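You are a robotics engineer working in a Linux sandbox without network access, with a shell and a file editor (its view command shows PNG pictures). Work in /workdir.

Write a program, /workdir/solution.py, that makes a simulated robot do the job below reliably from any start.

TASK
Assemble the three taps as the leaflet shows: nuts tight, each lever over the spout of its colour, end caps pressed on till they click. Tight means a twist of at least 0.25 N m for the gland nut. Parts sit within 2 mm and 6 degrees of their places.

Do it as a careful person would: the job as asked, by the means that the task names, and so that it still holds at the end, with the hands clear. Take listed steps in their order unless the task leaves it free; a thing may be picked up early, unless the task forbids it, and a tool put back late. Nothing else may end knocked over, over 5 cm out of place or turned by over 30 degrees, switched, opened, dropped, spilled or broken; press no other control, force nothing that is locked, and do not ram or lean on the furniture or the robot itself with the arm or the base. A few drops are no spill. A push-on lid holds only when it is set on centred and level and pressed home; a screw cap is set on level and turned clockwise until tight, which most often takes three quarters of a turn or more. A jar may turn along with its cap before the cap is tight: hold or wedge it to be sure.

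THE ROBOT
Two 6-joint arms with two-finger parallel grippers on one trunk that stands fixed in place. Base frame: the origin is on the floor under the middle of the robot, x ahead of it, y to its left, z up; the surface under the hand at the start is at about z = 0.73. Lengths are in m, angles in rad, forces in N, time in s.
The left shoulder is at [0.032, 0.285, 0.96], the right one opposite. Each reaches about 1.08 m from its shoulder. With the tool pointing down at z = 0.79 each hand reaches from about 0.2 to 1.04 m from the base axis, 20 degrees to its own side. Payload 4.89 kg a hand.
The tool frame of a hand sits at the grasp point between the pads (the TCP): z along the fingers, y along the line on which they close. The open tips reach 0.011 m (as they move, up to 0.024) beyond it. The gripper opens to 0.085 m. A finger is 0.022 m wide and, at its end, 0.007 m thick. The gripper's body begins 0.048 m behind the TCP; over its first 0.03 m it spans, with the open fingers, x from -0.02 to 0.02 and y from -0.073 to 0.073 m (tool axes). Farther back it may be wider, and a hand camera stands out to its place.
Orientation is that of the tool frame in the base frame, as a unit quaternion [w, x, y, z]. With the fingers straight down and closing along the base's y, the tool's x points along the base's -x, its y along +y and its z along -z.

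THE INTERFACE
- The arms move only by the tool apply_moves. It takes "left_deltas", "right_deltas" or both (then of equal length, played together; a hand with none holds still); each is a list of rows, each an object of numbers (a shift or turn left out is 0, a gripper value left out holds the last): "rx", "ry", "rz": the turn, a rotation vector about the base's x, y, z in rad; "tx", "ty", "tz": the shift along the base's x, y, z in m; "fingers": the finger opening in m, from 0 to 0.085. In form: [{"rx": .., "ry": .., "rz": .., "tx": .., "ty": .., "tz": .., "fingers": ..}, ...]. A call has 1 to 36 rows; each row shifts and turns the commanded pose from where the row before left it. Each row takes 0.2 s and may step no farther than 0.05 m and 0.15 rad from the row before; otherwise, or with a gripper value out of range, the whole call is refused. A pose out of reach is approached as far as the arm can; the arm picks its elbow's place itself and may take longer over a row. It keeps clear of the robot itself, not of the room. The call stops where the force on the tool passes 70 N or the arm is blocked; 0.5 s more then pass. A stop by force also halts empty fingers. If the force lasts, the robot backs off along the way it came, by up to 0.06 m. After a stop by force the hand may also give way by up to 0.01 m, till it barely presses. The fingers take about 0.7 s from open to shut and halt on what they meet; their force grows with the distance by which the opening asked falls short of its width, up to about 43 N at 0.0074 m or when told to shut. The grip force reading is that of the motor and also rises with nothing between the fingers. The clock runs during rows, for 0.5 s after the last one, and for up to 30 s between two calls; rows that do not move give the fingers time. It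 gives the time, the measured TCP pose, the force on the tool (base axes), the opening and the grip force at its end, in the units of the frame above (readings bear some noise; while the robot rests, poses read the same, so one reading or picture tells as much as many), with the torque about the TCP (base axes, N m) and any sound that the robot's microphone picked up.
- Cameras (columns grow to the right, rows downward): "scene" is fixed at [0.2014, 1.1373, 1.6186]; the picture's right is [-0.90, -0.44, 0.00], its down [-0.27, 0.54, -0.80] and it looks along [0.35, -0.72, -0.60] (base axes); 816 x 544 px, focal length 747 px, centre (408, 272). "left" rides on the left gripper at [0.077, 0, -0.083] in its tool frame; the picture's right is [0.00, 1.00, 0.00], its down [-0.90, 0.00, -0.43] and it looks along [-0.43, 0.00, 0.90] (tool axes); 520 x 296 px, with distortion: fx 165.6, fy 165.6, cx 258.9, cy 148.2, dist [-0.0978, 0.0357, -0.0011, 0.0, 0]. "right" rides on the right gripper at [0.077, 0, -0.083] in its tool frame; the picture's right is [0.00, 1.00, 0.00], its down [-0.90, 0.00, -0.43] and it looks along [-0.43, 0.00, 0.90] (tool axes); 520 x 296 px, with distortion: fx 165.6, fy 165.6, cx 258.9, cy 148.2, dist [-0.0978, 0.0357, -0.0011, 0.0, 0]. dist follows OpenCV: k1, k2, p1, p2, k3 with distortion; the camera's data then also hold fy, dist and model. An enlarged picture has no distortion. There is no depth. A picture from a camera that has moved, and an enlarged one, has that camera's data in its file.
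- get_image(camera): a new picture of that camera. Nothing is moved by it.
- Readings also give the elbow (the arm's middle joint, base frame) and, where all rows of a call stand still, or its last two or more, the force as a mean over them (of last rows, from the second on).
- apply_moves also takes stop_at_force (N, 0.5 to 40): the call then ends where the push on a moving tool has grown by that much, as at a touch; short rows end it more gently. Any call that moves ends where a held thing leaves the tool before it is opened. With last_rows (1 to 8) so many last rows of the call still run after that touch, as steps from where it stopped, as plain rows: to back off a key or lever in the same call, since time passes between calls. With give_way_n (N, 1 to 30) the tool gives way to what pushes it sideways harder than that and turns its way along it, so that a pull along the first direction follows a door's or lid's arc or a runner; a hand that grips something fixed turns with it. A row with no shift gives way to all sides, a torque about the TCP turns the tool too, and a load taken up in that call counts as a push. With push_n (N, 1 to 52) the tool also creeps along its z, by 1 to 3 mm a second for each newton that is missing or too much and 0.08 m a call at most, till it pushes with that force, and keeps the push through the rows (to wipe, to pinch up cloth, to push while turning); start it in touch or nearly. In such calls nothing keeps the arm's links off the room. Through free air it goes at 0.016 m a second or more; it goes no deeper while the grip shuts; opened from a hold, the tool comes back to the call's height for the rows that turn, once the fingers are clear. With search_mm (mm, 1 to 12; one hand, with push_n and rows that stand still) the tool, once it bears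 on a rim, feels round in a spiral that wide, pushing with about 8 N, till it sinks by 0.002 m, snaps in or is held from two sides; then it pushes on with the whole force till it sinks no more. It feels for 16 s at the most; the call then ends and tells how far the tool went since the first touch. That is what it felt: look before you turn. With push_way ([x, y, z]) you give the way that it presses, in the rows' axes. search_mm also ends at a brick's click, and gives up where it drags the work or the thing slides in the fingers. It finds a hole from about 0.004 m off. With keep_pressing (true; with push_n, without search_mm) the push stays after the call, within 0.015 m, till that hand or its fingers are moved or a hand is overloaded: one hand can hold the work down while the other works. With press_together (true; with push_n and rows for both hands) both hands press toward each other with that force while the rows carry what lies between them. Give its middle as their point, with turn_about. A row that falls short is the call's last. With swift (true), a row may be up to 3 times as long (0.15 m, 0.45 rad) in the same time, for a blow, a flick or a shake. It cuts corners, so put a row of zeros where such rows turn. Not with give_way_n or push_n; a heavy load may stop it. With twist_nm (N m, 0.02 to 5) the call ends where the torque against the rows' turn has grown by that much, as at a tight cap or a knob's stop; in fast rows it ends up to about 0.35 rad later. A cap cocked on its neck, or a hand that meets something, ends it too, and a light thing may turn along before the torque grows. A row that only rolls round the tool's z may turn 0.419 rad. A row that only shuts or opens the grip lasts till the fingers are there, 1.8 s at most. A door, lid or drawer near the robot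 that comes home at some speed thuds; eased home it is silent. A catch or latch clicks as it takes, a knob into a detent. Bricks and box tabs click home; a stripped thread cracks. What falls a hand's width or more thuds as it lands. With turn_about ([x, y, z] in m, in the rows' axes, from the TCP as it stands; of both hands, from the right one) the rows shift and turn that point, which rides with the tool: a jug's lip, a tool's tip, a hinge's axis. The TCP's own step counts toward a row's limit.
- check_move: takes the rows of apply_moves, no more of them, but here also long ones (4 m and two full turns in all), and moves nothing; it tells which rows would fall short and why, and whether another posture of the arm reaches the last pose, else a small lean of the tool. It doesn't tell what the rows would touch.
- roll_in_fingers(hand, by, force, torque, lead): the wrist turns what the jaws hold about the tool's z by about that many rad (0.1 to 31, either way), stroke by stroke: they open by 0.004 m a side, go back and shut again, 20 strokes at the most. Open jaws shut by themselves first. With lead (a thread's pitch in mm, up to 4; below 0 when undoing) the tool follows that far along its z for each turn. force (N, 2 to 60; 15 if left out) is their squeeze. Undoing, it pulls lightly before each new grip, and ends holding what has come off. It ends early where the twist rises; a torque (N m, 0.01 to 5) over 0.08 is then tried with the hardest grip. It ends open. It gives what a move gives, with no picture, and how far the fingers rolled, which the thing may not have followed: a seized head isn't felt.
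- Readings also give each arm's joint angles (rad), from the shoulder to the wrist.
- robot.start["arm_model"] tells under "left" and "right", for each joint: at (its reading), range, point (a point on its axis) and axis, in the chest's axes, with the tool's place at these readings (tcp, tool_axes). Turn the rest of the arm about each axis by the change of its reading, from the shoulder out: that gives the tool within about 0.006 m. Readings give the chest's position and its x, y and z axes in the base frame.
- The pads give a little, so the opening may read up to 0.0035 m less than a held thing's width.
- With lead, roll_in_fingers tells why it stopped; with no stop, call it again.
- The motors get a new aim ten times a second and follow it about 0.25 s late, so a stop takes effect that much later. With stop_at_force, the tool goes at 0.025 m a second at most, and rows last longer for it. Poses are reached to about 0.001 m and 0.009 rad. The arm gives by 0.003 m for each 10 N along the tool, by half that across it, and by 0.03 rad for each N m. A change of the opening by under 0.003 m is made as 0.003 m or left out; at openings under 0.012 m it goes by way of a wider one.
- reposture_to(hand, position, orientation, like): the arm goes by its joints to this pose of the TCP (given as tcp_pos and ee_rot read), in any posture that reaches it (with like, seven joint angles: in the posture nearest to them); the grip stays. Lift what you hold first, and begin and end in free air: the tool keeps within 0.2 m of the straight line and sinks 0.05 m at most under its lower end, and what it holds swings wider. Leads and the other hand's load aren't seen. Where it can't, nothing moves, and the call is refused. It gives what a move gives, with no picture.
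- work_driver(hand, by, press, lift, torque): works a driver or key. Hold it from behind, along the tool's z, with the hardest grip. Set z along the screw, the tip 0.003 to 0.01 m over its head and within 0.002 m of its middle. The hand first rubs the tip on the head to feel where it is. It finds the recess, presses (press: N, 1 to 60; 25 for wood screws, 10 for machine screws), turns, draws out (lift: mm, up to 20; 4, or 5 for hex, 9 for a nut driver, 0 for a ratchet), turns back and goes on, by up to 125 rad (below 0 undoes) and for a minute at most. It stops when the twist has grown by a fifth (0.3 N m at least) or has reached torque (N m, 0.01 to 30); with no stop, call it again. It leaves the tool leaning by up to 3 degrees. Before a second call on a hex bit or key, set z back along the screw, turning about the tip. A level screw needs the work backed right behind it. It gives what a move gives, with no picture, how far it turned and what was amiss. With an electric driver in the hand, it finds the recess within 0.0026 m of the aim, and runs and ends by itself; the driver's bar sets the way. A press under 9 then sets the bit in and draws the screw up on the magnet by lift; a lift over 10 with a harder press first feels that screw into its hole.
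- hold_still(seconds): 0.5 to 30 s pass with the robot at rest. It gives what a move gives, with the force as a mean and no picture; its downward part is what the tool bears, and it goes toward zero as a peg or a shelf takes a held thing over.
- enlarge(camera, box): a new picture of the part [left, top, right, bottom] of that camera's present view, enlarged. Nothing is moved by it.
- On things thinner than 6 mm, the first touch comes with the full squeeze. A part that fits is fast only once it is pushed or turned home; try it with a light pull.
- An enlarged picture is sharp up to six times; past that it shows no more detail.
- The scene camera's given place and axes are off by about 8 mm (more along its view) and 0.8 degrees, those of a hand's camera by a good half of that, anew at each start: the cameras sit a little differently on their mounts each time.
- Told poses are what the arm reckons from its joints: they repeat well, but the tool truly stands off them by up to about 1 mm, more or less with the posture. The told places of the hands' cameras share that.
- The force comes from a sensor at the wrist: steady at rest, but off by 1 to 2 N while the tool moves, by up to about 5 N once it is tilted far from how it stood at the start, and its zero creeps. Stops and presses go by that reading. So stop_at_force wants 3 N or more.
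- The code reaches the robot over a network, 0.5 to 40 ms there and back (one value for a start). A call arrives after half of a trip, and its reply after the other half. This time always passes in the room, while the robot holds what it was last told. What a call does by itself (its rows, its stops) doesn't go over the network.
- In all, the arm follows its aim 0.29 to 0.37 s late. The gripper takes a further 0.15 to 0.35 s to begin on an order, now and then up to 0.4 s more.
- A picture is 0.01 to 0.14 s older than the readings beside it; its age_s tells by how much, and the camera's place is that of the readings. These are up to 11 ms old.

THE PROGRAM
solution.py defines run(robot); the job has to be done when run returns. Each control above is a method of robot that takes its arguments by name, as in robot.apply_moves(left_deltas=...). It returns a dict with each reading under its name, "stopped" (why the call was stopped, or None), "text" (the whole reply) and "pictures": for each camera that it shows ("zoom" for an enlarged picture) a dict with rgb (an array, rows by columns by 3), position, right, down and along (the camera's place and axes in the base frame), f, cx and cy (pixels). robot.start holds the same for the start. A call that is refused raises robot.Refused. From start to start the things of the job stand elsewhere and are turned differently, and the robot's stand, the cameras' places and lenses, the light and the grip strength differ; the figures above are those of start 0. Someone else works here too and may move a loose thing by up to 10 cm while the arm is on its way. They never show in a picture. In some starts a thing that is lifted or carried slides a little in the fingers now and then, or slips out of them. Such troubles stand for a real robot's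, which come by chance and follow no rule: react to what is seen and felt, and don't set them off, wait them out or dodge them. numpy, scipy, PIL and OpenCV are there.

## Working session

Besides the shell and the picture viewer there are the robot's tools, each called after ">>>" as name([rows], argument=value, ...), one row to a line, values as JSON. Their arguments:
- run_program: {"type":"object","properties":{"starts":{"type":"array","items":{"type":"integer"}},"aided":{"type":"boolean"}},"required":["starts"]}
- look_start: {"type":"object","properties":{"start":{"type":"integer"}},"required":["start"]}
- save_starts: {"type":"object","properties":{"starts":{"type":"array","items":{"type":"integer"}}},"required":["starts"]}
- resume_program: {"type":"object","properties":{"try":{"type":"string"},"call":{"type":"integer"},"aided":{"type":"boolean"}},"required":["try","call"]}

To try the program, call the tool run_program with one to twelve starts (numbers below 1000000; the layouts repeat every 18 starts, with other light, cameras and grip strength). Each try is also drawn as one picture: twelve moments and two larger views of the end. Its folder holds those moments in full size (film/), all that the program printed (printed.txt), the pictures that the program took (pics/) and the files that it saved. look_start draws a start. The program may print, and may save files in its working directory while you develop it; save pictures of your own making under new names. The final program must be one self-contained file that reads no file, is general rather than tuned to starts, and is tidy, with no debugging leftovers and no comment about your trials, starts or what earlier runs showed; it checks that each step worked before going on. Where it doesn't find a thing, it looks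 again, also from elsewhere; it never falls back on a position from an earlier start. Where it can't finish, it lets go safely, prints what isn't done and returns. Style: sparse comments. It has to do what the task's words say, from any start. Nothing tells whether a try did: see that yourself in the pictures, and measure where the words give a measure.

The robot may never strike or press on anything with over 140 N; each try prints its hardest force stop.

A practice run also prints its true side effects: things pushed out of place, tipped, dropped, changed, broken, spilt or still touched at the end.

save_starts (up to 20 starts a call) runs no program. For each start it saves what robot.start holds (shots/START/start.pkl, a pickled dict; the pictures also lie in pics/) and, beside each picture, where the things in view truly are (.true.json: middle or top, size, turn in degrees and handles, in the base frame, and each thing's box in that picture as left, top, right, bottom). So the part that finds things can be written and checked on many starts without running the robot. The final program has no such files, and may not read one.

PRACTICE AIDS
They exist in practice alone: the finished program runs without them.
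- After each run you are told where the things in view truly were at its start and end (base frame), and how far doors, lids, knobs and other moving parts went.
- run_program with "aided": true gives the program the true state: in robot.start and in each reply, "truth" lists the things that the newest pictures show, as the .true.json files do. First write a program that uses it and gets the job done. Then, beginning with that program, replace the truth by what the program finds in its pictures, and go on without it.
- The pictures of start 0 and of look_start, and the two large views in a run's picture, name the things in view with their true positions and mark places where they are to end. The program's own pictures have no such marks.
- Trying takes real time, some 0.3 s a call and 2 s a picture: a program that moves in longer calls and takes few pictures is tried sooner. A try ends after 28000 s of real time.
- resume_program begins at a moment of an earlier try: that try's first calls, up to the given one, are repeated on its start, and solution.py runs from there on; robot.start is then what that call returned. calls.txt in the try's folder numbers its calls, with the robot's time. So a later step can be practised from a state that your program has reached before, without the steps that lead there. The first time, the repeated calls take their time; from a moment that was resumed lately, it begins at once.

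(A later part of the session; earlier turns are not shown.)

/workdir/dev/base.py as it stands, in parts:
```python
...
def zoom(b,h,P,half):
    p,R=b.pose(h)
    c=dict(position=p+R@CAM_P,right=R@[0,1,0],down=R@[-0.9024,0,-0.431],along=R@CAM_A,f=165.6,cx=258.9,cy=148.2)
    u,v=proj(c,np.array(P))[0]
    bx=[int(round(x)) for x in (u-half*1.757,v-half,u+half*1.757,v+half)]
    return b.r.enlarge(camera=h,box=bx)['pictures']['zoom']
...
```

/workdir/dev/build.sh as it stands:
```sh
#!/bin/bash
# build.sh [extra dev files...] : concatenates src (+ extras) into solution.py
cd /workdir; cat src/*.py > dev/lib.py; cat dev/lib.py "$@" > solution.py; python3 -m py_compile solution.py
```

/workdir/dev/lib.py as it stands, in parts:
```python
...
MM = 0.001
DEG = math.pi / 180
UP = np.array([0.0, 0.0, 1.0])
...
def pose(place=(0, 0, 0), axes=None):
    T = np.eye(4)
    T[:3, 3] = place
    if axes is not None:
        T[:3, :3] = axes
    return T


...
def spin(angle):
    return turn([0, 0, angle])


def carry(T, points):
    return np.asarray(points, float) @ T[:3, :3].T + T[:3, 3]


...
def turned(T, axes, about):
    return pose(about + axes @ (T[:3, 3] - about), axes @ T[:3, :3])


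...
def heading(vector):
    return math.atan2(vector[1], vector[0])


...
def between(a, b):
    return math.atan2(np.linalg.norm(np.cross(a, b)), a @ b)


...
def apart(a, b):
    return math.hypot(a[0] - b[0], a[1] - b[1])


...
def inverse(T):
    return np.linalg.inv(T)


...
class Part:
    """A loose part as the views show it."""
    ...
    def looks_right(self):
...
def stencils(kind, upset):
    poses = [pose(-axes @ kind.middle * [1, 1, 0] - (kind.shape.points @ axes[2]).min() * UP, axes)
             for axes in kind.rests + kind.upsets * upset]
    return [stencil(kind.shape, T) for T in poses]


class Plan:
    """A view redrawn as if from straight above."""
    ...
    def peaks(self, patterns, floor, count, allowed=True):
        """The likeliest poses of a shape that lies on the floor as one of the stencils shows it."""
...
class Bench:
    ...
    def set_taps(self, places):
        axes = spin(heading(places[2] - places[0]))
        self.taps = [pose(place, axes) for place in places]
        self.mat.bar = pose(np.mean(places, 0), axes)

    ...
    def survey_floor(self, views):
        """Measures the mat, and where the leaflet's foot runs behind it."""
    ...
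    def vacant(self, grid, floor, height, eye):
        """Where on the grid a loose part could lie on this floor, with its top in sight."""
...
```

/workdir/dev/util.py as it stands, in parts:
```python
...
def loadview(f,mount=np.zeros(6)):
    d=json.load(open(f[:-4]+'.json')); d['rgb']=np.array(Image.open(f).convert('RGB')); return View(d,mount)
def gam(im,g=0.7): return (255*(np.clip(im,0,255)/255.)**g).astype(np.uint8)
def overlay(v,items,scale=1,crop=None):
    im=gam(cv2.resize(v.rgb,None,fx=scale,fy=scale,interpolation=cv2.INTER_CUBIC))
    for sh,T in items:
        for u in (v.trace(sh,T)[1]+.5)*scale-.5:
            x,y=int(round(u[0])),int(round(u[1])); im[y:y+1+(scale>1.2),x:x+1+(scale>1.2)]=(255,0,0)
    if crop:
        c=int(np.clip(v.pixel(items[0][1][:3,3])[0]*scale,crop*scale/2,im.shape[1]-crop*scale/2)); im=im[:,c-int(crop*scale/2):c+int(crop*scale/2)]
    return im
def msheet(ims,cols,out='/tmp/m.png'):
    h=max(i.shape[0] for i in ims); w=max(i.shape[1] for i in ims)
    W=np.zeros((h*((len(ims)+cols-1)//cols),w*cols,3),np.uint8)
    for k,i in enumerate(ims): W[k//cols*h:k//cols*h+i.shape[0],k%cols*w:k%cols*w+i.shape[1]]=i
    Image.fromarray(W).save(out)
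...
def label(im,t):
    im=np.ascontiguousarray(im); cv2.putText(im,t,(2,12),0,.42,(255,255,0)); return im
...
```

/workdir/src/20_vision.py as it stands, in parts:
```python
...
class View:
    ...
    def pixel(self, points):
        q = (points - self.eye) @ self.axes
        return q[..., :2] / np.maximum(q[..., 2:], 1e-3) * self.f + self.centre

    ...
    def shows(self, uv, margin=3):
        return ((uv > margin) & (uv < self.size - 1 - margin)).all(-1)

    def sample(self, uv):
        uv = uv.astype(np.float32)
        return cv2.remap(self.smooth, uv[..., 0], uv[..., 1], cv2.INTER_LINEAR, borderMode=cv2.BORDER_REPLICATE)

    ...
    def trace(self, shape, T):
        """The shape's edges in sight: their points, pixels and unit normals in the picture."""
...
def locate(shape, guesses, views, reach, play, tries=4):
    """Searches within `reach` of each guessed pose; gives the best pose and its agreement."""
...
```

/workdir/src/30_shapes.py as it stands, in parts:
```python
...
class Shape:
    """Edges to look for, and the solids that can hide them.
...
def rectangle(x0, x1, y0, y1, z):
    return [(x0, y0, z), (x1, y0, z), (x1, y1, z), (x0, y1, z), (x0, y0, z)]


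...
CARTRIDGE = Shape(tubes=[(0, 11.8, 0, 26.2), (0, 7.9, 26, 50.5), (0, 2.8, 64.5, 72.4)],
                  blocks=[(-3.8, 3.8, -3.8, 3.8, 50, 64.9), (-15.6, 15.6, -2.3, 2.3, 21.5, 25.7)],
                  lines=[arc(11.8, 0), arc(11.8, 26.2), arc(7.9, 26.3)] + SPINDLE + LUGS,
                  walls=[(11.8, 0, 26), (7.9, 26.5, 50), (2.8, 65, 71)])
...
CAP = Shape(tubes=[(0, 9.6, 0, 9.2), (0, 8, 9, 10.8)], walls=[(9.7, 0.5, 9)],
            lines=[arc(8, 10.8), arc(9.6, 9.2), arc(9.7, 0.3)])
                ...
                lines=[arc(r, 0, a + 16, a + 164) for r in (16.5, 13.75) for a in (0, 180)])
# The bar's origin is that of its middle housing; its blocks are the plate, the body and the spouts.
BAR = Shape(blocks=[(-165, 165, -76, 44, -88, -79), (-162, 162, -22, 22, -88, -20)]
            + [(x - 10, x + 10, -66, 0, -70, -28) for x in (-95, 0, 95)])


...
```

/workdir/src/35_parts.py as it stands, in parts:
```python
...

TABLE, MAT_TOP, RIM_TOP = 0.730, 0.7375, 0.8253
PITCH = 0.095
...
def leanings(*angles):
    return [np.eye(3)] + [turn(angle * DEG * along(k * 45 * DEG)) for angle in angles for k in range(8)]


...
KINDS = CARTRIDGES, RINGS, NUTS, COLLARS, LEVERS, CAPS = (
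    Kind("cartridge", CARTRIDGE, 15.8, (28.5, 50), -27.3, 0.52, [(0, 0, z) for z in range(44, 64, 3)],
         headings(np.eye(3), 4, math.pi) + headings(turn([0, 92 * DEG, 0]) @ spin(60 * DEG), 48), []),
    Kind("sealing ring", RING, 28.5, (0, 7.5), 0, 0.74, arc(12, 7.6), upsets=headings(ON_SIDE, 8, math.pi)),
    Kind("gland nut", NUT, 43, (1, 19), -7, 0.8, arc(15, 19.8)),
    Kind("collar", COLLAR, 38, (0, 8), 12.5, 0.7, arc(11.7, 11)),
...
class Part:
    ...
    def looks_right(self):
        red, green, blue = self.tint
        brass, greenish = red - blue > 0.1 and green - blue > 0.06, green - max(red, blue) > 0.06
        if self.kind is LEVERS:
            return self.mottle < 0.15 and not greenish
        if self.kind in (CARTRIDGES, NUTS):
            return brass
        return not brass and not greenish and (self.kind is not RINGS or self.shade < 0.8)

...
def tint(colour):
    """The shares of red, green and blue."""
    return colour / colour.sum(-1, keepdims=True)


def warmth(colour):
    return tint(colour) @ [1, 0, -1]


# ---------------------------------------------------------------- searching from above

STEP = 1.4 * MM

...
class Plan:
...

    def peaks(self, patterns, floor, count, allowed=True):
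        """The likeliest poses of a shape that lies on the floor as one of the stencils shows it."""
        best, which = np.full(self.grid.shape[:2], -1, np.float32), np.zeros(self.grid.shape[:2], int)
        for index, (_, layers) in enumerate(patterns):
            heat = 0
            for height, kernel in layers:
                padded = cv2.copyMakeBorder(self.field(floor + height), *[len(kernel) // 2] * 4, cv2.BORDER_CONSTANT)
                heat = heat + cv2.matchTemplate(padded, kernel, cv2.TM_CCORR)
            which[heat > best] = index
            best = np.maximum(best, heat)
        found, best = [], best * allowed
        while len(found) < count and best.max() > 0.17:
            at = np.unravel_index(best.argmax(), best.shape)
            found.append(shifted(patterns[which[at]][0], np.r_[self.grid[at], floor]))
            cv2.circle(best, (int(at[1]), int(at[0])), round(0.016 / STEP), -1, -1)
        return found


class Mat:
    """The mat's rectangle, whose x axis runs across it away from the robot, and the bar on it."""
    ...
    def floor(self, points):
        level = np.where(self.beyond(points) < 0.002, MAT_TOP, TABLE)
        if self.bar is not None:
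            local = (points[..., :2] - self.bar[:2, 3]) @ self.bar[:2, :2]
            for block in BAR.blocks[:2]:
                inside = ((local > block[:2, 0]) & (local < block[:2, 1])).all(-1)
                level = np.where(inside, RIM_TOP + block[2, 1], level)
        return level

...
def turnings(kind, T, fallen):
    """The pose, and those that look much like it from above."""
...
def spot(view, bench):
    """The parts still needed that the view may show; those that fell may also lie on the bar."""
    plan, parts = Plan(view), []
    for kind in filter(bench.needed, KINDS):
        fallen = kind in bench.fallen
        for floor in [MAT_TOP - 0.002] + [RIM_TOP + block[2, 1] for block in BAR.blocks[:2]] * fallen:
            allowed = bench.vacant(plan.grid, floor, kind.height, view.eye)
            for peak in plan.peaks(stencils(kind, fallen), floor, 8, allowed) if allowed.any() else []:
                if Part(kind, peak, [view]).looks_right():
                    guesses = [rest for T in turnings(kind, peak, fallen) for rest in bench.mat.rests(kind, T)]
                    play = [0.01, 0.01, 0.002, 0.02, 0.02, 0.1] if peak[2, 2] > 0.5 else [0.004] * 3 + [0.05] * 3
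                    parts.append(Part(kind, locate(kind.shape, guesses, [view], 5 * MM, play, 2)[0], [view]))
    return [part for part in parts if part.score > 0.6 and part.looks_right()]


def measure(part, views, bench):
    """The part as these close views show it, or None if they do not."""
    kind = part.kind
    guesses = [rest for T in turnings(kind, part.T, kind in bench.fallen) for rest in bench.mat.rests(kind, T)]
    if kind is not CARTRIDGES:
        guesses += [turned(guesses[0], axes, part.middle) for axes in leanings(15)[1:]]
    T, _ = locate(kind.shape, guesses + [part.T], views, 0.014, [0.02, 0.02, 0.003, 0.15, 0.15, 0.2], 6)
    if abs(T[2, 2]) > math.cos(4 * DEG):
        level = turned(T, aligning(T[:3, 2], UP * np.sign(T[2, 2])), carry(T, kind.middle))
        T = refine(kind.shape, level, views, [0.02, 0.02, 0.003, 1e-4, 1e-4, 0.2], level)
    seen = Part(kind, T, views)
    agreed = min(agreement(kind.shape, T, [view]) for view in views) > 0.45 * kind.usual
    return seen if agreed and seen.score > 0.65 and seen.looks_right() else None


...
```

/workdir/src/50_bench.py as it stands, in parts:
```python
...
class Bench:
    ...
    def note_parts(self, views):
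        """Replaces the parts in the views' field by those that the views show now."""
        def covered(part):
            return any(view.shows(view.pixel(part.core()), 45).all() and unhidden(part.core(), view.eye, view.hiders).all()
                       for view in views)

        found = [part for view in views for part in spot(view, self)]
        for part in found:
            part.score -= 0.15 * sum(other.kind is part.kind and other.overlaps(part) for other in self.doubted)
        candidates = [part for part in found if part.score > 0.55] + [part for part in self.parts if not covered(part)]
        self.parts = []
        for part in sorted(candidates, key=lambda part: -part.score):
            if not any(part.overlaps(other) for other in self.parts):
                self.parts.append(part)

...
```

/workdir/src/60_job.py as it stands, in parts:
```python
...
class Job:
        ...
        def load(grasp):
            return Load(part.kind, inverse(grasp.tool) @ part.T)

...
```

```bash
cd /workdir && grep -A24 "124 parts" runs/012_start114/trace.txt | cut -c1-120; grep "cartridge" runs/012_start108/trace.txt | head -8 | cut -c1-120; ls runs/012_start114/pics | wc -l; ls runs/012_start114/pics | head -80 | tr '\n' ' '; cat dev/mont.py
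```

```text
   124 parts: 20 mat [839.4 197.8] [349.3 919.2] leaflet [-140.  330.]
   124      cartridge [917.5 534.  773.4] tilt1 yaw-151 s1.18 w0.51 sh0.87
   124      cartridge [822.2 356.  773.1] tilt1 yaw164 s1.12 w0.49 sh0.71
   124      cartridge [1027.3  599.9  738.9] tilt101 yaw-20 s0.84 w0.40 sh0.45
   124      cartridge [992.9 583.3 773.5] tilt0 yaw121 s0.61 w0.34 sh0.42
   124      sealing ring [859.9 633.3 741.4] tilt0 yaw-0 s1.12 w0.03 sh0.51
   124      sealing ring [864.7 547.  741. ] tilt0 yaw0 s1.10 w0.04 sh0.54
   124      sealing ring [977.4 402.9 741. ] tilt0 yaw0 s1.10 w0.03 sh0.53
   124      gland nut [712.6 476.9 746.7] tilt0 yaw0 s1.10 w0.37 sh2.46
   124      gland nut [764.9 288.1 746.8] tilt0 yaw0 s1.08 w0.38 sh2.85
   124      gland nut [712.1 609.3 746.6] tilt0 yaw-0 s1.08 w0.38 sh1.22
   124      gland nut [991.8 160.9 747.2] tilt0 yaw0 s0.67 w0.36 sh0.66
   124      collar [873.6 -85.8 742.5] tilt0 yaw0 s1.09 w-0.17 sh3.25
   124      collar [937.1 -18.3 742.6] tilt0 yaw-0 s1.02 w-0.17 sh1.45
   124      collar [1013.2  -79.3  743.6] tilt23 yaw0 s0.80 w-0.03 sh0.71
   124      lever [902.8 215.9 743.7] tilt0 yaw170 s1.08 w-0.35 sh1.43
   124      lever [ 795.7 -115.   743.5] tilt0 yaw-124 s1.08 w-0.03 sh1.67
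   124      lever [ 917.8 -227.5  743.3] tilt0 yaw-4 s1.06 w0.52 sh2.18
   124      end cap [686.8 199.5 742.6] tilt0 yaw0 s0.88 w0.05 sh2.58
   124      end cap [ 741.1 -234.2  742.6] tilt0 yaw0 s0.88 w-0.00 sh2.93
   124      end cap [733.3 -30.6 742.5] tilt0 yaw0 s0.87 w0.00 sh2.59
   124 MOUNT cartridge 0  real 229 cpu 65
   170     {'stop_at_force': 6} tcp [705.7 106.7 811.1] F [-0.9 -0.1  0.7] o 64.4 g 0 
   172     {'fingers': 0.0} tcp [705.4 106.4 812. ] F [-1.3 -0.2  3.5] o 0.0 g 27 
   174     {'fingers': 0.064} tcp [705.4 106.5 810.5] F [-0.1  0.2  0.7] o 64.4 g 0 
   125      cartridge [852.1 484.4 773.6] tilt0 yaw-101 s1.23 w0.45 sh0.71
   125      cartridge [947.5 388.4 746.8] tilt104 yaw17 s1.10 w0.32 sh0.57
   125      cartridge [778.1 351.6 773.5] tilt0 yaw160 s1.04 w0.40 sh1.19
   125 MOUNT cartridge 0  real 218 cpu 65
   168   measured cartridge [778.  351.8 774.8] tilt0 yaw159 s1.33 w0.39 sh0.72 [0.67, 0.71] moved 0.2 
160
000_left.json 000_left.png 000_right.json 000_right.png 000_scene.json 000_scene.png 004_zoom.json 004_zoom.png 006_zoom.json 006_zoom.png 008_zoom.json 008_zoom.png 011_zoom.json 011_zoom.png 013_zoom.json 013_zoom.png 015_zoom.json 015_zoom.png 019_zoom.json 019_zoom.png 022_zoom.json 022_zoom.png 024_zoom.json 024_zoom.png 026_zoom.json 026_zoom.png 029_zoom.json 029_zoom.png 031_zoom.json 031_zoom.png 033_zoom.json 033_zoom.png 036_zoom.json 036_zoom.png 038_zoom.json 038_zoom.png 041_zoom.json 041_zoom.png 042_zoom.json 042_zoom.png 044_zoom.json 044_zoom.png 046_zoom.json 046_zoom.png 047_zoom.json 047_zoom.png 050_zoom.json 050_zoom.png 051_zoom.json 051_zoom.png 052_zoom.json 052_zoom.png 054_zoom.json 054_zoom.png 055_zoom.json 055_zoom.png 056_zoom.json 056_zoom.png 059_zoom.json 059_zoom.png 060_zoom.json 060_zoom.png 062_zoom.json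 062_zoom.png 063_zoom.json 063_zoom.png 064_zoom.json 064_zoom.png 066_zoom.json 066_zoom.png 067_zoom.json 067_zoom.png 068_zoom.json 068_zoom.png 071_zoom.json 071_zoom.png 072_zoom.json 072_zoom.png 073_zoom.json 073_zoom.png import sys
from PIL import Image, ImageDraw
def mont(files, cols, out='/tmp/m.png', scale=1.0, crop=None, label=True):
    ims=[Image.open(f).convert('RGB') for f in files]
    if crop: ims=[i.crop(crop) for i in ims]
    ims=[i.resize((int(i.width*scale),int(i.height*scale)),Image.LANCZOS) for i in ims]
    w=max(i.width for i in ims); h=max(i.height for i in ims)
    W=Image.new('RGB',(w*cols,h*((len(ims)+cols-1)//cols)))
    for k,i in enumerate(ims):
        if label: ImageDraw.Draw(i).text((2,2),files[k].split('/')[-1][:-4],fill=(255,255,0))
        W.paste(i,((k%cols)*w,(k//cols)*h))
    W.save(out)
if __name__=='__main__':
    mont(sys.argv[3:],int(sys.argv[1]),scale=float(sys.argv[2]))
```

View /workdir/runs/012_start114/film.png

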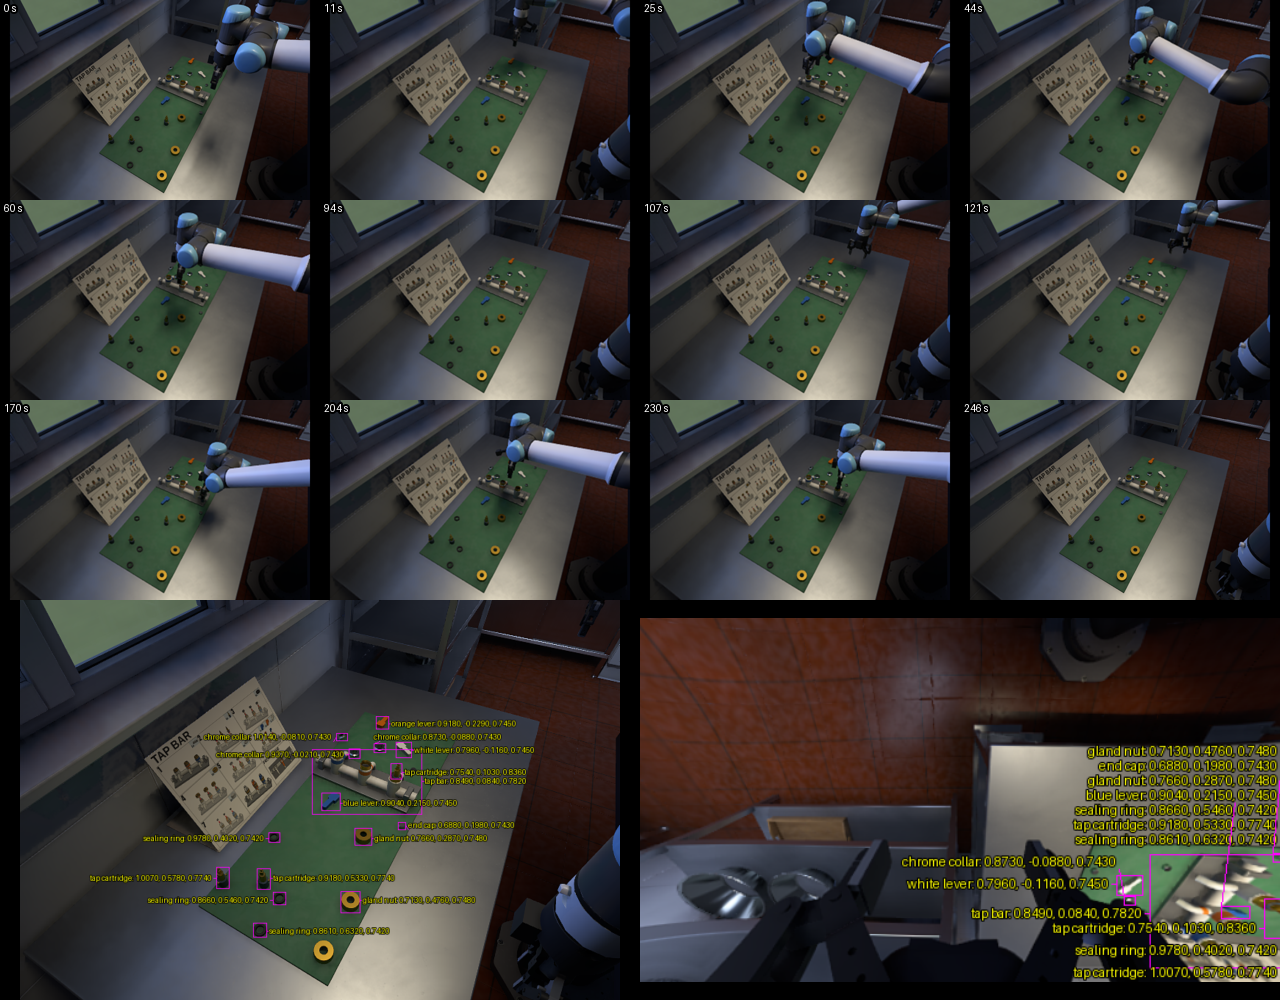

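```bash
cd /workdir && cat > /tmp/a.py <<'E'
import sys; sys.path.insert(0,'/workdir/dev')
from util import *
mt=np.array([1.5,-4.4,3.6,-2.6,-8.8,-2.5])*1e-3
bar=pose([.8486,.1002,.8253],spin(heading(np.array([943.5-753.6,95.8-104.4]))))
ims=[]
def boxlines(b):
    x0,x1,y0,y1,z0,z1=b
    return [rectangle(x0,x1,y0,y1,z0),rectangle(x0,x1,y0,y1,z1)]+[[(x,y,z0),(x,y,z1)] for x in(x0,x1) for y in (y0,y1)]
sh=Shape(lines=sum([boxlines(b.ravel()*1000) for b in BAR.blocks],[]))
for f in sorted(glob.glob('runs/012_start114/pics/*zoom.png'))[:20]:
    d=json.load(open(f[:-4]+'.json'))
    v=loadview(f,mt)
    n=len(v.trace(sh,bar)[1])
    if n>2500: ims.append((n,label(overlay(v,[(sh,bar)],1),f[-12:]),f))
ims.sort(key=lambda t:-t[0])
print([(n,f) for n,_,f in ims], ims[0][1].shape)
msheet([i for _,i,_ in ims[:4]],2)
E
python3 /tmp/a.py
```

```text
[(2921, 'runs/012_start114/pics/022_zoom.png'), (2883, 'runs/012_start114/pics/013_zoom.png')] (295, 520, 3)
```

View /tmp/m.png

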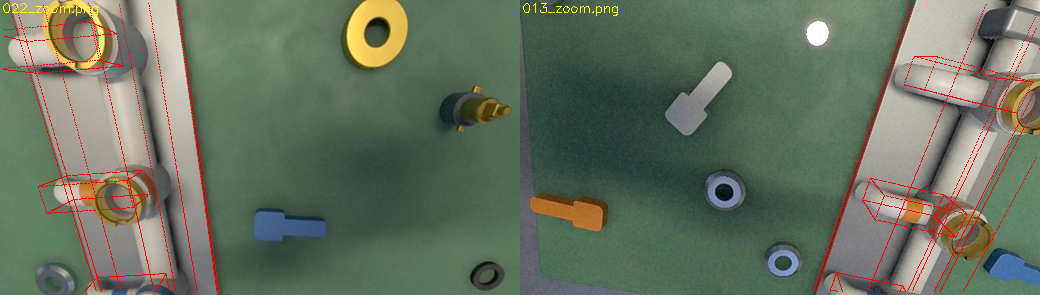

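```bash
cd /workdir && cat > /tmp/a.py <<'E'
import sys; sys.path.insert(0,'/workdir/dev')
from util import *
mt=np.array([1.5,-4.4,3.6,-2.6,-8.8,-2.5])*1e-3
bar=pose([.8486,.1002,.8253],spin(heading(np.array([943.5-753.6,95.8-104.4]))))
# rectify each left view onto the vertical plane through the bar's axis
out=[]
for f in sorted(glob.glob('runs/012_start114/pics/*zoom.png')):
    v=loadview(f,mt)
    e=carry(inverse(bar),v.eye)
    xs=np.arange(-175,175,.35); zs=np.arange(10,-95,-.35)
    G=np.dstack([*np.meshgrid(xs,zs)]); P=np.dstack([G[...,0],0*G[...,0],G[...,1]])*MM
    uv=v.pixel(carry(bar,P)); ok=v.shows(uv)
    ang=math.degrees(math.atan2(abs(e[1]),e[2]+.05))
    if ok.mean()>.2 and ang>28:
        im=gam(v.sample(uv)*ok[...,None])
        for z in (0,-20,-40,-60,-80): im[int((10-z)/.35),::6]=(255,0,0)
        for x in (-160,-140,-120,-95,0,95,120,140,160): im[::6,int((x+175)/.35)]=(255,0,0)
        out.append((ok.mean()*ang,label(im,f[-12:]+' %.0f %s'%(ang,e*1000))))
out.sort(key=lambda t:-t[0]); print(len(out))
msheet([i for _,i in out[:3]],1)
E
python3 /tmp/a.py
```

```text
3
```

View /tmp/m.png

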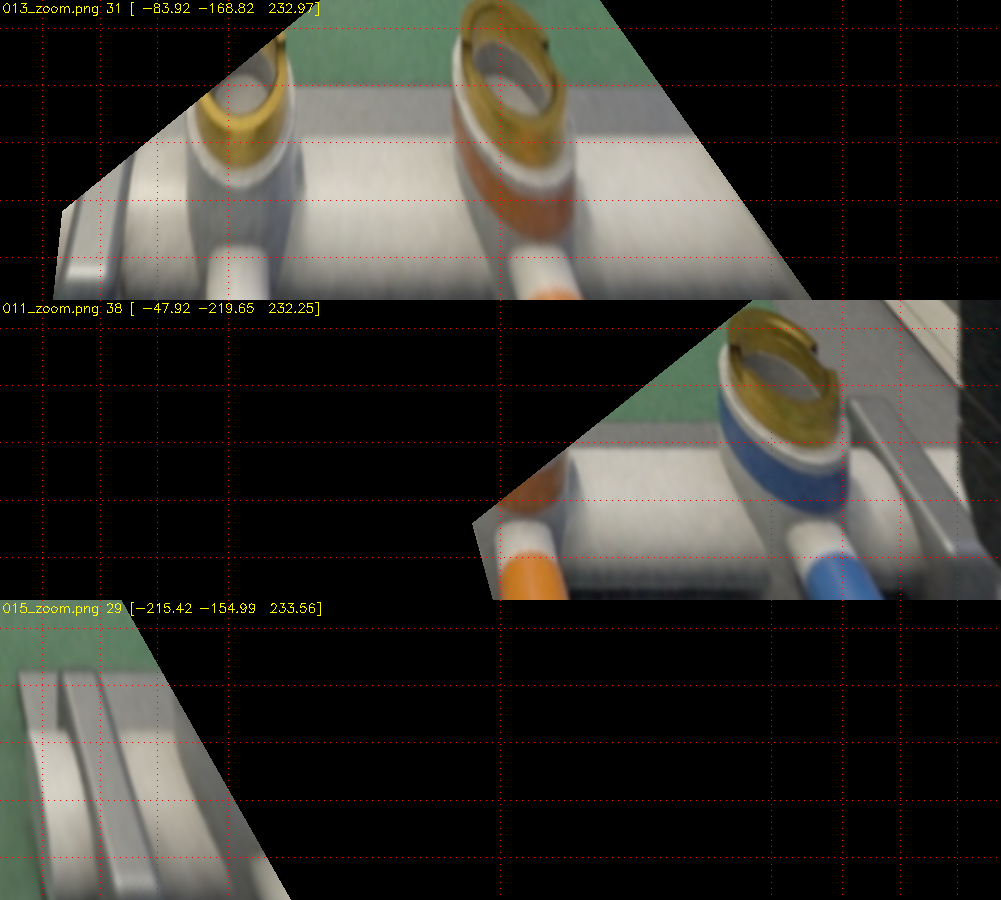

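```bash
cd /workdir && python3 - <<'E'
def sub(f, a, b):
    s=open(f).read(); assert s.count(a)==1, (f,a,s.count(a)); open(f,'w').write(s.replace(a,b))
sub('src/30_shapes.py','''# The bar's origin is that of its middle housing; its blocks are the plate, the body and the spouts.
BAR = Shape(blocks=[(-165, 165, -76, 44, -88, -79), (-162, 162, -22, 22, -88, -20)]
            + [(x - 10, x + 10, -66, 0, -70, -28) for x in (-95, 0, 95)])
''','''# The bar's origin is that of its middle housing; its blocks are the plate, pipe, brackets, housings and spouts.
BAR = Shape(blocks=[(-165, 165, -76, 44, -88, -79), (-162, 162, -13, 13, -88, -50)]
            + [(x - 8, x + 8, -22, 22, -88, -42) for x in (-140, 140)]
            + [(x - 19, x + 19, -19, 19, -88, -13) for x in (-95, 0, 95)]
            + [(x - 10, x + 10, -70, 0, -70, -28) for x in (-95, 0, 95)])
PLATE = BAR.blocks[0]
''')
sub('src/35_parts.py','''            for block in BAR.blocks[:2]:
                inside = ((local > block[:2, 0]) & (local < block[:2, 1])).all(-1)
                level = np.where(inside, RIM_TOP + block[2, 1], level)
''','''            level = np.where(((local > PLATE[:2, 0]) & (local < PLATE[:2, 1])).all(-1), PLATE_TOP, level)
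''')
sub('src/35_parts.py','[MAT_TOP - 0.002] + [RIM_TOP + block[2, 1] for block in BAR.blocks[:2]] * fallen','[MAT_TOP - 0.002] + [PLATE_TOP] * fallen')
sub('src/35_parts.py','TABLE, MAT_TOP, RIM_TOP = 0.730, 0.7375, 0.8253','TABLE, MAT_TOP, PLATE_TOP, RIM_TOP = 0.730, 0.7375, 0.7463, 0.8253')
sub('src/35_parts.py','may also lie on the bar."""','may also lie on the bar\'s plate."""')
E
dev/build.sh dev/trace.py
cat > dev/surv.py <<'E'
import sys,re; sys.path.insert(0,'/workdir/dev')
from util import *
def load_survey(run):
    """bench and tile views of a run's first survey"""
    d=glob.glob(f'/workdir/runs/{run}')[0]; tr=open(d+'/trace.txt').read()
    num=lambda s:np.array([float(x) for x in s.split()])*1e-3
    m={}
    for side,a,b in re.findall(r'calibrated (\w+) \[(.*?)\] \[(.*?)\]',tr): m.setdefault(side,(num(a),num(b)))
    views=[]
    calls=open(d+'/calls.txt').read().split('\n')
    for f in sorted(glob.glob(d+'/pics/*zoom.png')):
        j=json.load(open(f[:-4]+'.json'))
        n=int(f.split('/')[-1][:3])
        line=next(l for l in calls if re.match(rf'\s*{n}\b',l))
        side='left' if 'left' in line else 'right'
        v=loadview(f,m[side][0] if side in m else np.zeros(6)); v.side=side; v.name=f[-12:-9]
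        if v.f>650 and len(views)>8: break
        views.append(v)
    bench=Bench(Mat(np.array([[0,0],[1,1],[0,1.]])))
    bench.set_taps(m['left'][1].reshape(3,3))
    for v in views: v.hiders=[(BAR,bench.bar)]
    bench.survey_floor(views)
    return bench,views
def truth(start):
    return json.load(open(f'/workdir/shots/{start%18}/pics/000_scene.true.json'))['things']
E
head -12 runs/012_start108/calls.txt | cut -c1-150
cat > /tmp/a.py <<'E'
import sys; sys.path.insert(0,'/workdir/dev')
from surv import *
for st in (108,114,119):
    bench,views=load_survey(f'012_start{st}')
    print(st,len(views),[round(v.f) for v in views])
    bench.needed=lambda k:k is CARTRIDGES
    tr=[np.array(t['centre']) for t in truth(st) if 'cartridge' in t['name']]
    print(np.array(tr)*1000)
    for v in views:
        for p in spot(v,bench): print('  ',v.name,p.middle*1000,'tilt %.0f s%.2f'%(p.tilt/DEG,p.score),'view angle %.0f'%(between(v.eye-p.middle,UP)/DEG))
        for t in tr:
            if v.shows(v.pixel(t),10):
                T,s=locate(CARTRIDGE,turnings(CARTRIDGES,pose([t[0],t[1],MAT_TOP]),False),[v],5*MM,[0.01,0.01,0.002,0.02,0.02,0.1],2)
                print('      true',v.name,t*1000,'%.2f'%(s/CARTRIDGES.usual),v.pixel(t).round(),'ang %.0f'%(between(v.eye-t,UP)/DEG))
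E
python3 /tmp/a.py
```

```text
1 4.0 s apply_moves
2 5.7 s apply_moves
3 5.7 s enlarge
4 7.8 s apply_moves
5 7.8 s enlarge
6 9.7 s apply_moves
7 9.8 s enlarge
8 12.1 s apply_moves
9 12.1 s enlarge
10 13.8 s apply_moves
11 13.8 s enlarge
12 16.0 s apply_moves
108 16 [359, 357, 374, 401, 359, 356, 359, 359, 402, 385, 359, 359, 359, 356, 394, 609]
[[778. 352. 774.]
 [932. 405. 774.]
 [853. 484. 774.]]
   004 [ 705.62 -254.99  749.73] tilt 93 s0.67 view angle 29
   026 [849.53 491.3  773.95] tilt 1 s1.20 view angle 22
   026 [929.99 410.12 774.26] tilt 1 s1.08 view angle 18
      true 026 [932. 405. 774.] 1.10 [310. 148.] ang 18
      true 026 [853. 484. 774.] 1.11 [426.  35.] ang 21
   029 [851.44 490.56 774.24] tilt 1 s1.03 view angle 29
   029 [851.3  490.41 774.59] tilt 1 s1.03 view angle 29
   029 [775.32 355.82 773.69] tilt 0 s1.04 view angle 8
      true 029 [778. 352. 774.] 1.03 [236. 159.] ang 9
      true 029 [853. 484. 774.] 1.03 [392. 244.] ang 29
   036 [849.7  486.21 774.06] tilt 0 s1.04 view angle 28
      true 036 [853. 484. 774.] 1.05 [110. 224.] ang 29
   038 [921.1  419.25 773.63] tilt 0 s0.61 view angle 32
   038 [848.55 486.02 774.03] tilt 1 s1.09 view angle 18
   038 [935.89 390.71 746.34] tilt 106 s0.86 view angle 34
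      true 038 [853. 484. 774.] 1.10 [102.  20.] ang 19
114 15 [359, 357, 414, 439, 374, 360, 359, 359, 420, 414, 356, 359, 357, 359, 428]
[[ 823.  355.  774.]
 [1007.  578.  774.]
 [ 918.  533.  774.]]
   006 [ 916.97 -230.77  748.79] tilt 93 s0.60 view angle 25
   022 [819.84 362.12 774.64] tilt 0 s1.09 view angle 28
      true 022 [823. 355. 774.] 0.49 [466. 115.] ang 27
   026 [1023.94  598.77  754.05] tilt 94 s0.79 view angle 37
   026 [1030.12  605.43  742.05] tilt 94 s0.76 view angle 37
      true 026 [1007.  578.  774.] 1.06 [440. 164.] ang 36
      true 026 [918. 533. 774.] 0.83 [401.  54.] ang 22
   029 [918.09 537.8  774.25] tilt 0 s1.13 view angle 27
   029 [818.5  353.37 773.92] tilt 1 s0.93 view angle 17
      true 029 [823. 355. 774.] 0.92 [151. 130.] ang 17
      true 029 [918. 533. 774.] 1.12 [365. 247.] ang 27
   036 [916.55 529.17 774.56] tilt 0 s1.08 view angle 32
      true 036 [918. 533. 774.] 1.09 [ 81. 216.] ang 31
   038 [1008.77  577.41  774.59] tilt 0 s1.12 view angle 34
   038 [916.44 530.91 774.6 ] tilt 0 s1.09 view angle 26
      true 038 [1007.  578.  774.] 1.12 [143. 148.] ang 34
      true 038 [918. 533. 774.] 1.09 [81. 36.] ang 26
119 15 [359, 359, 422, 450, 383, 359, 356, 357, 433, 422, 359, 356, 357, 364, 433]
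[[940. 405. 774.]
 [984. 419. 774.]
 [873. 421. 774.]]
   006 [ 941.19 -227.37  751.07] tilt 88 s0.76 view angle 23
   008 [ 941.61 -227.4   752.51] tilt 90 s0.77 view angle 21
   013 [ 945.22 -229.41  757.55] tilt 89 s0.61 view angle 37
   026 [938.38 408.09 773.53] tilt 0 s1.08 view angle 18
      true 026 [940. 405. 774.] 1.08 [218.  68.] ang 18
      true 026 [984. 419. 774.] 0.87 [239. 125.] ang 25
   029 [938.28 408.1  773.5 ] tilt 0 s0.96 view angle 22
   029 [871.13 423.87 773.57] tilt 0 s1.05 view angle 9
      true 029 [940. 405. 774.] 0.96 [226. 252.] ang 22
      true 029 [873. 421. 774.] 1.05 [244. 171.] ang 9
```

```bash
cd /workdir && cat runs/012_start119/pics/026_zoom.json | head -c 600; echo; python3 - <<'E'
f='/workdir/dev/surv.py'; s=open(f).read()
a=s.index("        n=int(f.split"); b=s.index("        v=loadview")
s=s[:a]+"        side='left' if 'left' in str(j) else 'right'\n"+s[b:]
s=s.replace("if v.f>650 and len(views)>8: break","if len(views)>=15: break")
open(f,'w').write(s)
E
cat > /tmp/a.py <<'E'
import sys; sys.path.insert(0,'/workdir/dev')
from surv import *
bench,views=load_survey(f'012_start119')
print([v.side for v in views])
t=np.array([.984,.419,.774]); ims=[]
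for v in views:
    print(v.name,v.pixel(t).round(),end='; ')
    if v.shows(v.pixel(t),-30):
        plan=Plan(v); al=bench.vacant(plan.grid,MAT_TOP-.002,.072,v.eye)
        pk=plan.peaks(stencils(CARTRIDGES,False),MAT_TOP-.002,8,al)
        for T in pk: p=Part(CARTRIDGES,T,[v]); print('\n   ',p.middle*1000,'%.0f %.2f'%(p.tilt/DEG,p.score),p.looks_right(),p.tint,end='')
        ims.append(label(overlay(v,[(CARTRIDGE,T) for T in pk],1.2),v.name))
msheet(ims,2)
E
python3 /tmp/a.py
```

```text
{"position": [0.8494, 0.4272, 1.0619], "right": [-0.0018, 1.0, 0.0019], "down": [0.9024, 0.0008, 0.4309], "along": [0.4309, 0.0025, -0.9024], "f": 422.5, "cx": 258.1, "cy": 124.7, "age_s": 0.042}
['right', 'right', 'right', 'right', 'right', 'right', 'right', 'right', 'right', 'right', 'right', 'right', 'right', 'right', 'right']
004 [827. 458.]; 006 [964. 336.]; 008 [1141.  169.]; 011 [822. 198.]; 013 [680. 353.]; 015 [579. 479.]; 019 [501. 402.]; 022 [526. 270.]; 
    [841.98 134.09 771.85] 0 0.53 False [0.25 0.41 0.34]
    [774.78 110.29 771.85] 0 0.47 False [0.32 0.34 0.34]
    [862.98  19.29 746.93] 92 0.23 False [0.14 0.3  0.56]
    [972.18 233.49 746.93] 92 0.29 False [0.22 0.42 0.36]
    [930.18 391.69 771.85] 0 0.48 True [0.41 0.48 0.12]
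    [829.38 146.69 746.93] 92 0.30 False [0.24 0.42 0.34]
    [917.58 374.89 771.85] 0 0.16 False [0.17 0.37 0.46]
    [868.58 120.09 746.93] 92 0.29 False [0.24 0.42 0.35]024 [555. 105.]; 026 [239. 125.]; 
    [939.58 407.73 771.85] 0 1.01 True [0.49 0.44 0.07]
    [1027.78  420.33  746.93] 92 0.33 False [0.26 0.32 0.42]
    [1027.78  467.93  746.93] 92 0.37 False [0.26 0.32 0.42]
    [1029.18  445.53  746.93] 92 0.31 False [0.27 0.32 0.41]
    [980.18 469.33 746.93] 92 0.21 False [0.21 0.42 0.37]
    [1086.58  586.93  746.93] 92 0.13 False [0.28 0.33 0.39]
    [1050.18  448.33  746.93] 92 0.08 False [0.26 0.32 0.42]
    [1006.78  435.73  746.93] 92 0.08 False [0.22 0.41 0.37]029 [244. 297.]; 
    [939.47 407.9  771.85] 0 0.90 True [0.46 0.43 0.11]
    [870.87 423.3  771.85] 0 0.94 True [0.46 0.41 0.13]
    [949.27 234.3  746.93] 92 -0.01 False [0.24 0.42 0.34]
    [901.67 232.9  746.93] 92 0.06 False [0.24 0.42 0.34]
    [924.07 213.3  746.93] 92 -0.03 False [0.24 0.42 0.34]
    [925.47 232.9  746.93] 92 0.03 False [0.28 0.37 0.36]
    [957.67 372.9  746.93] 92 0.36 False [0.24 0.41 0.35]
    [833.07 363.1  746.93] 92 0.28 False [0.24 0.42 0.35]031 [244. 426.]; 033 [-13. 399.]; 036 [-43. 266.]; 038 [-77. 100.]; 
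```

View /tmp/m.png

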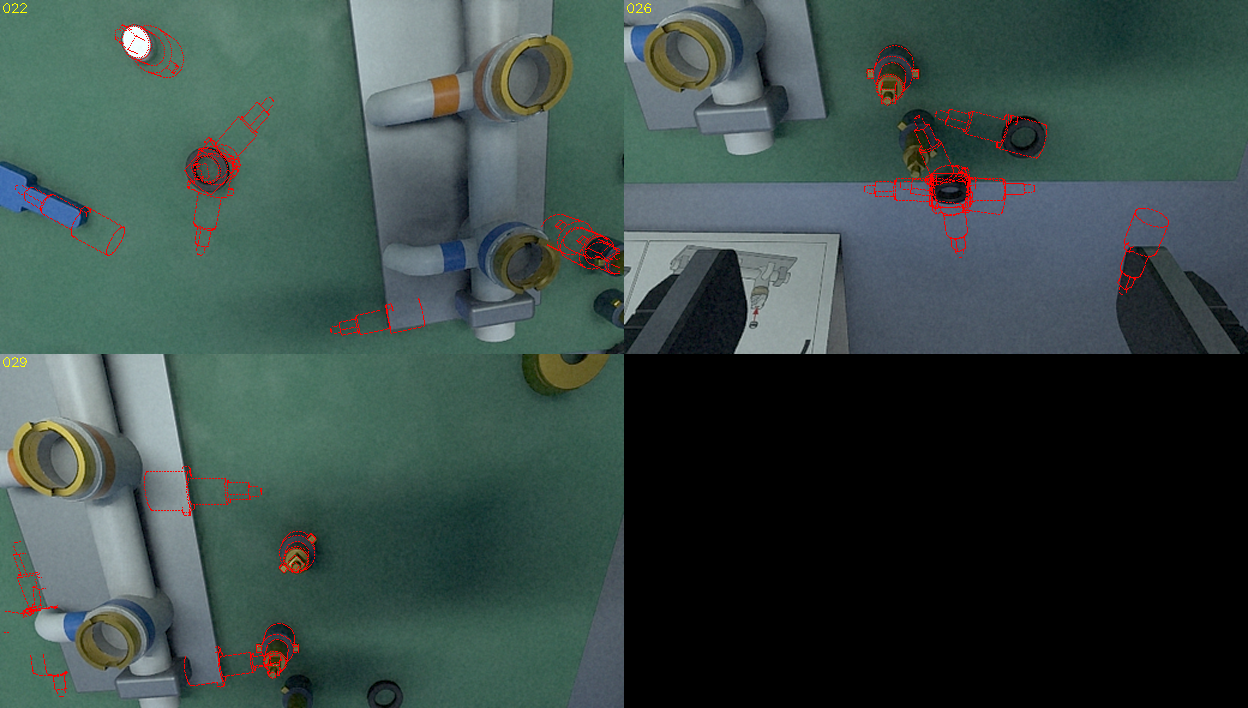

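```bash
cd /workdir && python3 - <<'E'
def sub(f, a, b):
    s=open(f).read(); assert s.count(a)==1, (f,a,s.count(a)); open(f,'w').write(s.replace(a,b))
f='src/35_parts.py'
sub(f,'''        brass, greenish = red - blue > 0.1 and green - blue > 0.06, green - max(red, blue) > 0.06
''','''        brass, greenish = brassy(self.tint), green - max(red, blue) > 0.06
''')
sub(f,'''    return tint(colour) @ [1, 0, -1]
''','''    return tint(colour) @ [1, 0, -1]


def brassy(colour):
    return (warmth(colour) > 0.1) & (tint(colour) @ [0, 1, -1] > 0.06)
''')
sub(f,'''    def peaks(self''','''    def spindles(self, floor, allowed):
        """Poses of standing cartridges, one under each small patch of brass."""
        image, valid = self.image(floor + 0.054)
        mask = (valid & brassy(cv2.blur(image, (3, 3)) + 2)).astype(np.uint8)
        _, _, stats, middles = cv2.connectedComponentsWithStats(mask)
        areas = stats[:, cv2.CC_STAT_AREA] * (STEP / MM) ** 2
        cells = [(round(v), round(u)) for u, v in middles[(areas > 80) & (areas < 900)]]
        return [pose([*self.grid[cell], floor]) for cell in cells if allowed[cell]]

    def peaks(self''')
sub(f,'''            for peak in plan.peaks(stencils(kind, fallen), floor, 8, allowed) if allowed.any() else []:
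''','''            peaks = plan.peaks(stencils(kind, fallen), floor, 8, allowed) if allowed.any() else []
            for peak in peaks + (plan.spindles(floor, allowed) if kind is CARTRIDGES else []):
''')
sub(f,'''    if kind is not CARTRIDGES:
        guesses += [turned(guesses[0], axes, part.middle) for axes in leanings(15)[1:]]
''','''    if kind is not CARTRIDGES:
        guesses += [turned(guesses[0], axes, part.middle) for axes in leanings(15)[1:]]
''')
f='src/50_bench.py'
sub(f,'''        for part in sorted(candidates, key=lambda part: -part.score):''','''        for part in sorted(candidates, key=lambda part: 0.15 * (part.tilt > 45 * DEG) - part.score):''')
E
dev/build.sh dev/trace.py
python3 - <<'E'
f='/workdir/dev/surv.py'; s=open(f).read()
s=s.replace("        side='left' if 'left' in str(j) else 'right'\n","        side='right' if len(views)<nr else 'left'\n")
s=s.replace("    for f in sorted(glob.glob(d+'/pics/*zoom.png')):\n","""    fs=sorted(glob.glob(d+'/pics/*zoom.png'))[:15]
    nr=sum(json.load(open(f[:-4]+'.json'))['along'][1]>0.02 and json.load(open(f[:-4]+'.json'))['position'][1]<0.2 or json.load(open(f[:-4]+'.json'))['position'][1]<-0.1 for f in fs)
    for f in fs:
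""")
s+='''
def report(st,bench):
    tr=truth(st); out=[]; used=set()
    for t in tr[1:]:
        c=np.array(t['centre']); near=[p for p in bench.parts if p.kind.name.split()[-1] in t['name'] and apart(p.middle,c)<0.012]
        if not near: out.append('MISS %s %s'%(t['name'],c))
        elif t['name']=='tap cartridge' and (near[0].tilt>1)!=(c[2]<.76): out.append('POSE %s'%c)
    o={}
    for p in sorted(bench.parts,key=lambda p:(KINDS.index(p.kind),-p.score)): o.setdefault(p.kind.name[-6:],[]).append('%.2f'%p.score+('t%.0f'%(p.tilt/DEG) if p.tilt>.06 else ''))
    print(st,' | '.join(k+' '+' '.join(v) for k,v in o.items()),out,flush=True)
if __name__=='__main__':
    for run in sys.argv[1:]:
        t=time.time(); bench,views=load_survey(run); bench.note_parts(views); print(''.join(v.side[0] for v in views),'%.0fs'%(time.time()-t),end=' '); report(int(run.split('start')[1]),bench)
'''
open(f,'w').write(s)
E
export OMP_NUM_THREADS=1 OPENBLAS_NUM_THREADS=1; python3 dev/surv.py 012_start108 012_start111 012_start114 > /tmp/o1 2>&1 & OMP_NUM_THREADS=1 OPENBLAS_NUM_THREADS=1 python3 dev/surv.py 012_start117 012_start119 012_start120; wait; cat /tmp/o1
```

```text
rrrllllllllllll 46s 117 tridge 1.26 1.13 1.04t92 0.67 | g ring 1.16 1.16 1.15 | nd nut 1.11 1.08t16 1.05t9 | collar 1.19 1.12 1.10 | lever 1.09 1.06 0.97 0.61t9 0.60t9 | nd cap 0.84 0.82 0.80 0.69 0.68 []
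rrrrrrlllllllll 45s 119 tridge 1.08 1.04 0.86 | g ring 1.11 1.05 0.84t24 | nd nut 1.13 1.08 1.08 | collar 1.08 1.06 1.03 | lever 1.13 1.10 1.07 0.72 0.61 | nd cap 0.84 0.82 0.82 0.64 []
rrrrrrlllllllll 46s 120 tridge 1.26 1.08 0.64 | g ring 1.14 1.11 1.07 | nd nut 1.09 1.06 0.98t16 | collar 1.03 1.01 0.95t16 | lever 1.11 1.10 1.06 0.87 0.69 0.68t16 0.63t9 0.60t9 | nd cap 0.86 0.82 0.81 0.65 ['MISS tap cartridge [0.95 0.51 0.74]']
rrrrrrlllllllll 45s 108 tridge 1.24 1.10 1.04 0.61 | g ring 1.18 1.13 1.13 | nd nut 1.14t8 1.11 1.07 | collar 1.05 1.04 1.00t23 | lever 1.09 1.07 1.07 0.69 | nd cap 0.90 0.84 0.81 0.75 0.68 0.65 0.60 []
rrrrrrlllllllll 45s 111 tridge 1.18 1.13 1.01t93 0.67 | g ring 1.13 1.12 1.09 | nd nut 1.10 1.09 1.06t10 | collar 1.08 1.05 1.04 | lever 1.13 1.10 1.03 0.66t9 0.65t9 | nd cap 0.83 0.79 0.72 0.67 0.65 []
rrrrrrlllllllll 51s 114 tridge 1.18 1.12 1.12 0.60 | g ring 1.12 1.10 1.10 | nd nut 1.10 1.08 1.08 | collar 1.09 1.02 0.80t23 | lever 1.08 1.08 1.06 0.61 | nd cap 0.88 0.88 0.86 0.64 0.62 0.62 []
```

```bash
cd /workdir && cat > /tmp/a.py <<'E'
import sys; sys.path.insert(0,'/workdir/dev')
from surv import *
ims=[]
for st in (108,111,117):
    bench,views=load_survey(f'012_start{st}')
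    bench.needed=lambda k:k is CAPS
    for v in views:
        for p in spot(v,bench):
            u=v.pixel(p.middle).astype(int); im=overlay(v,[(CAP,p.T)] if 0 else [],1)
            im=np.pad(im,((30,30),(30,30),(0,0)))[u[1]:u[1]+60,u[0]:u[0]+60]
            if im.shape[:2]==(60,60): ims.append((p.score,label(cv2.resize(im,None,fx=2,fy=2),'%.2f %.1f %.2f'%(p.score,p.shade,p.mottle))))
ims.sort(key=lambda t:-t[0]); msheet([i for _,i in ims[:60]],10)
E
python3 /tmp/a.py
```

```text
(no output)
```

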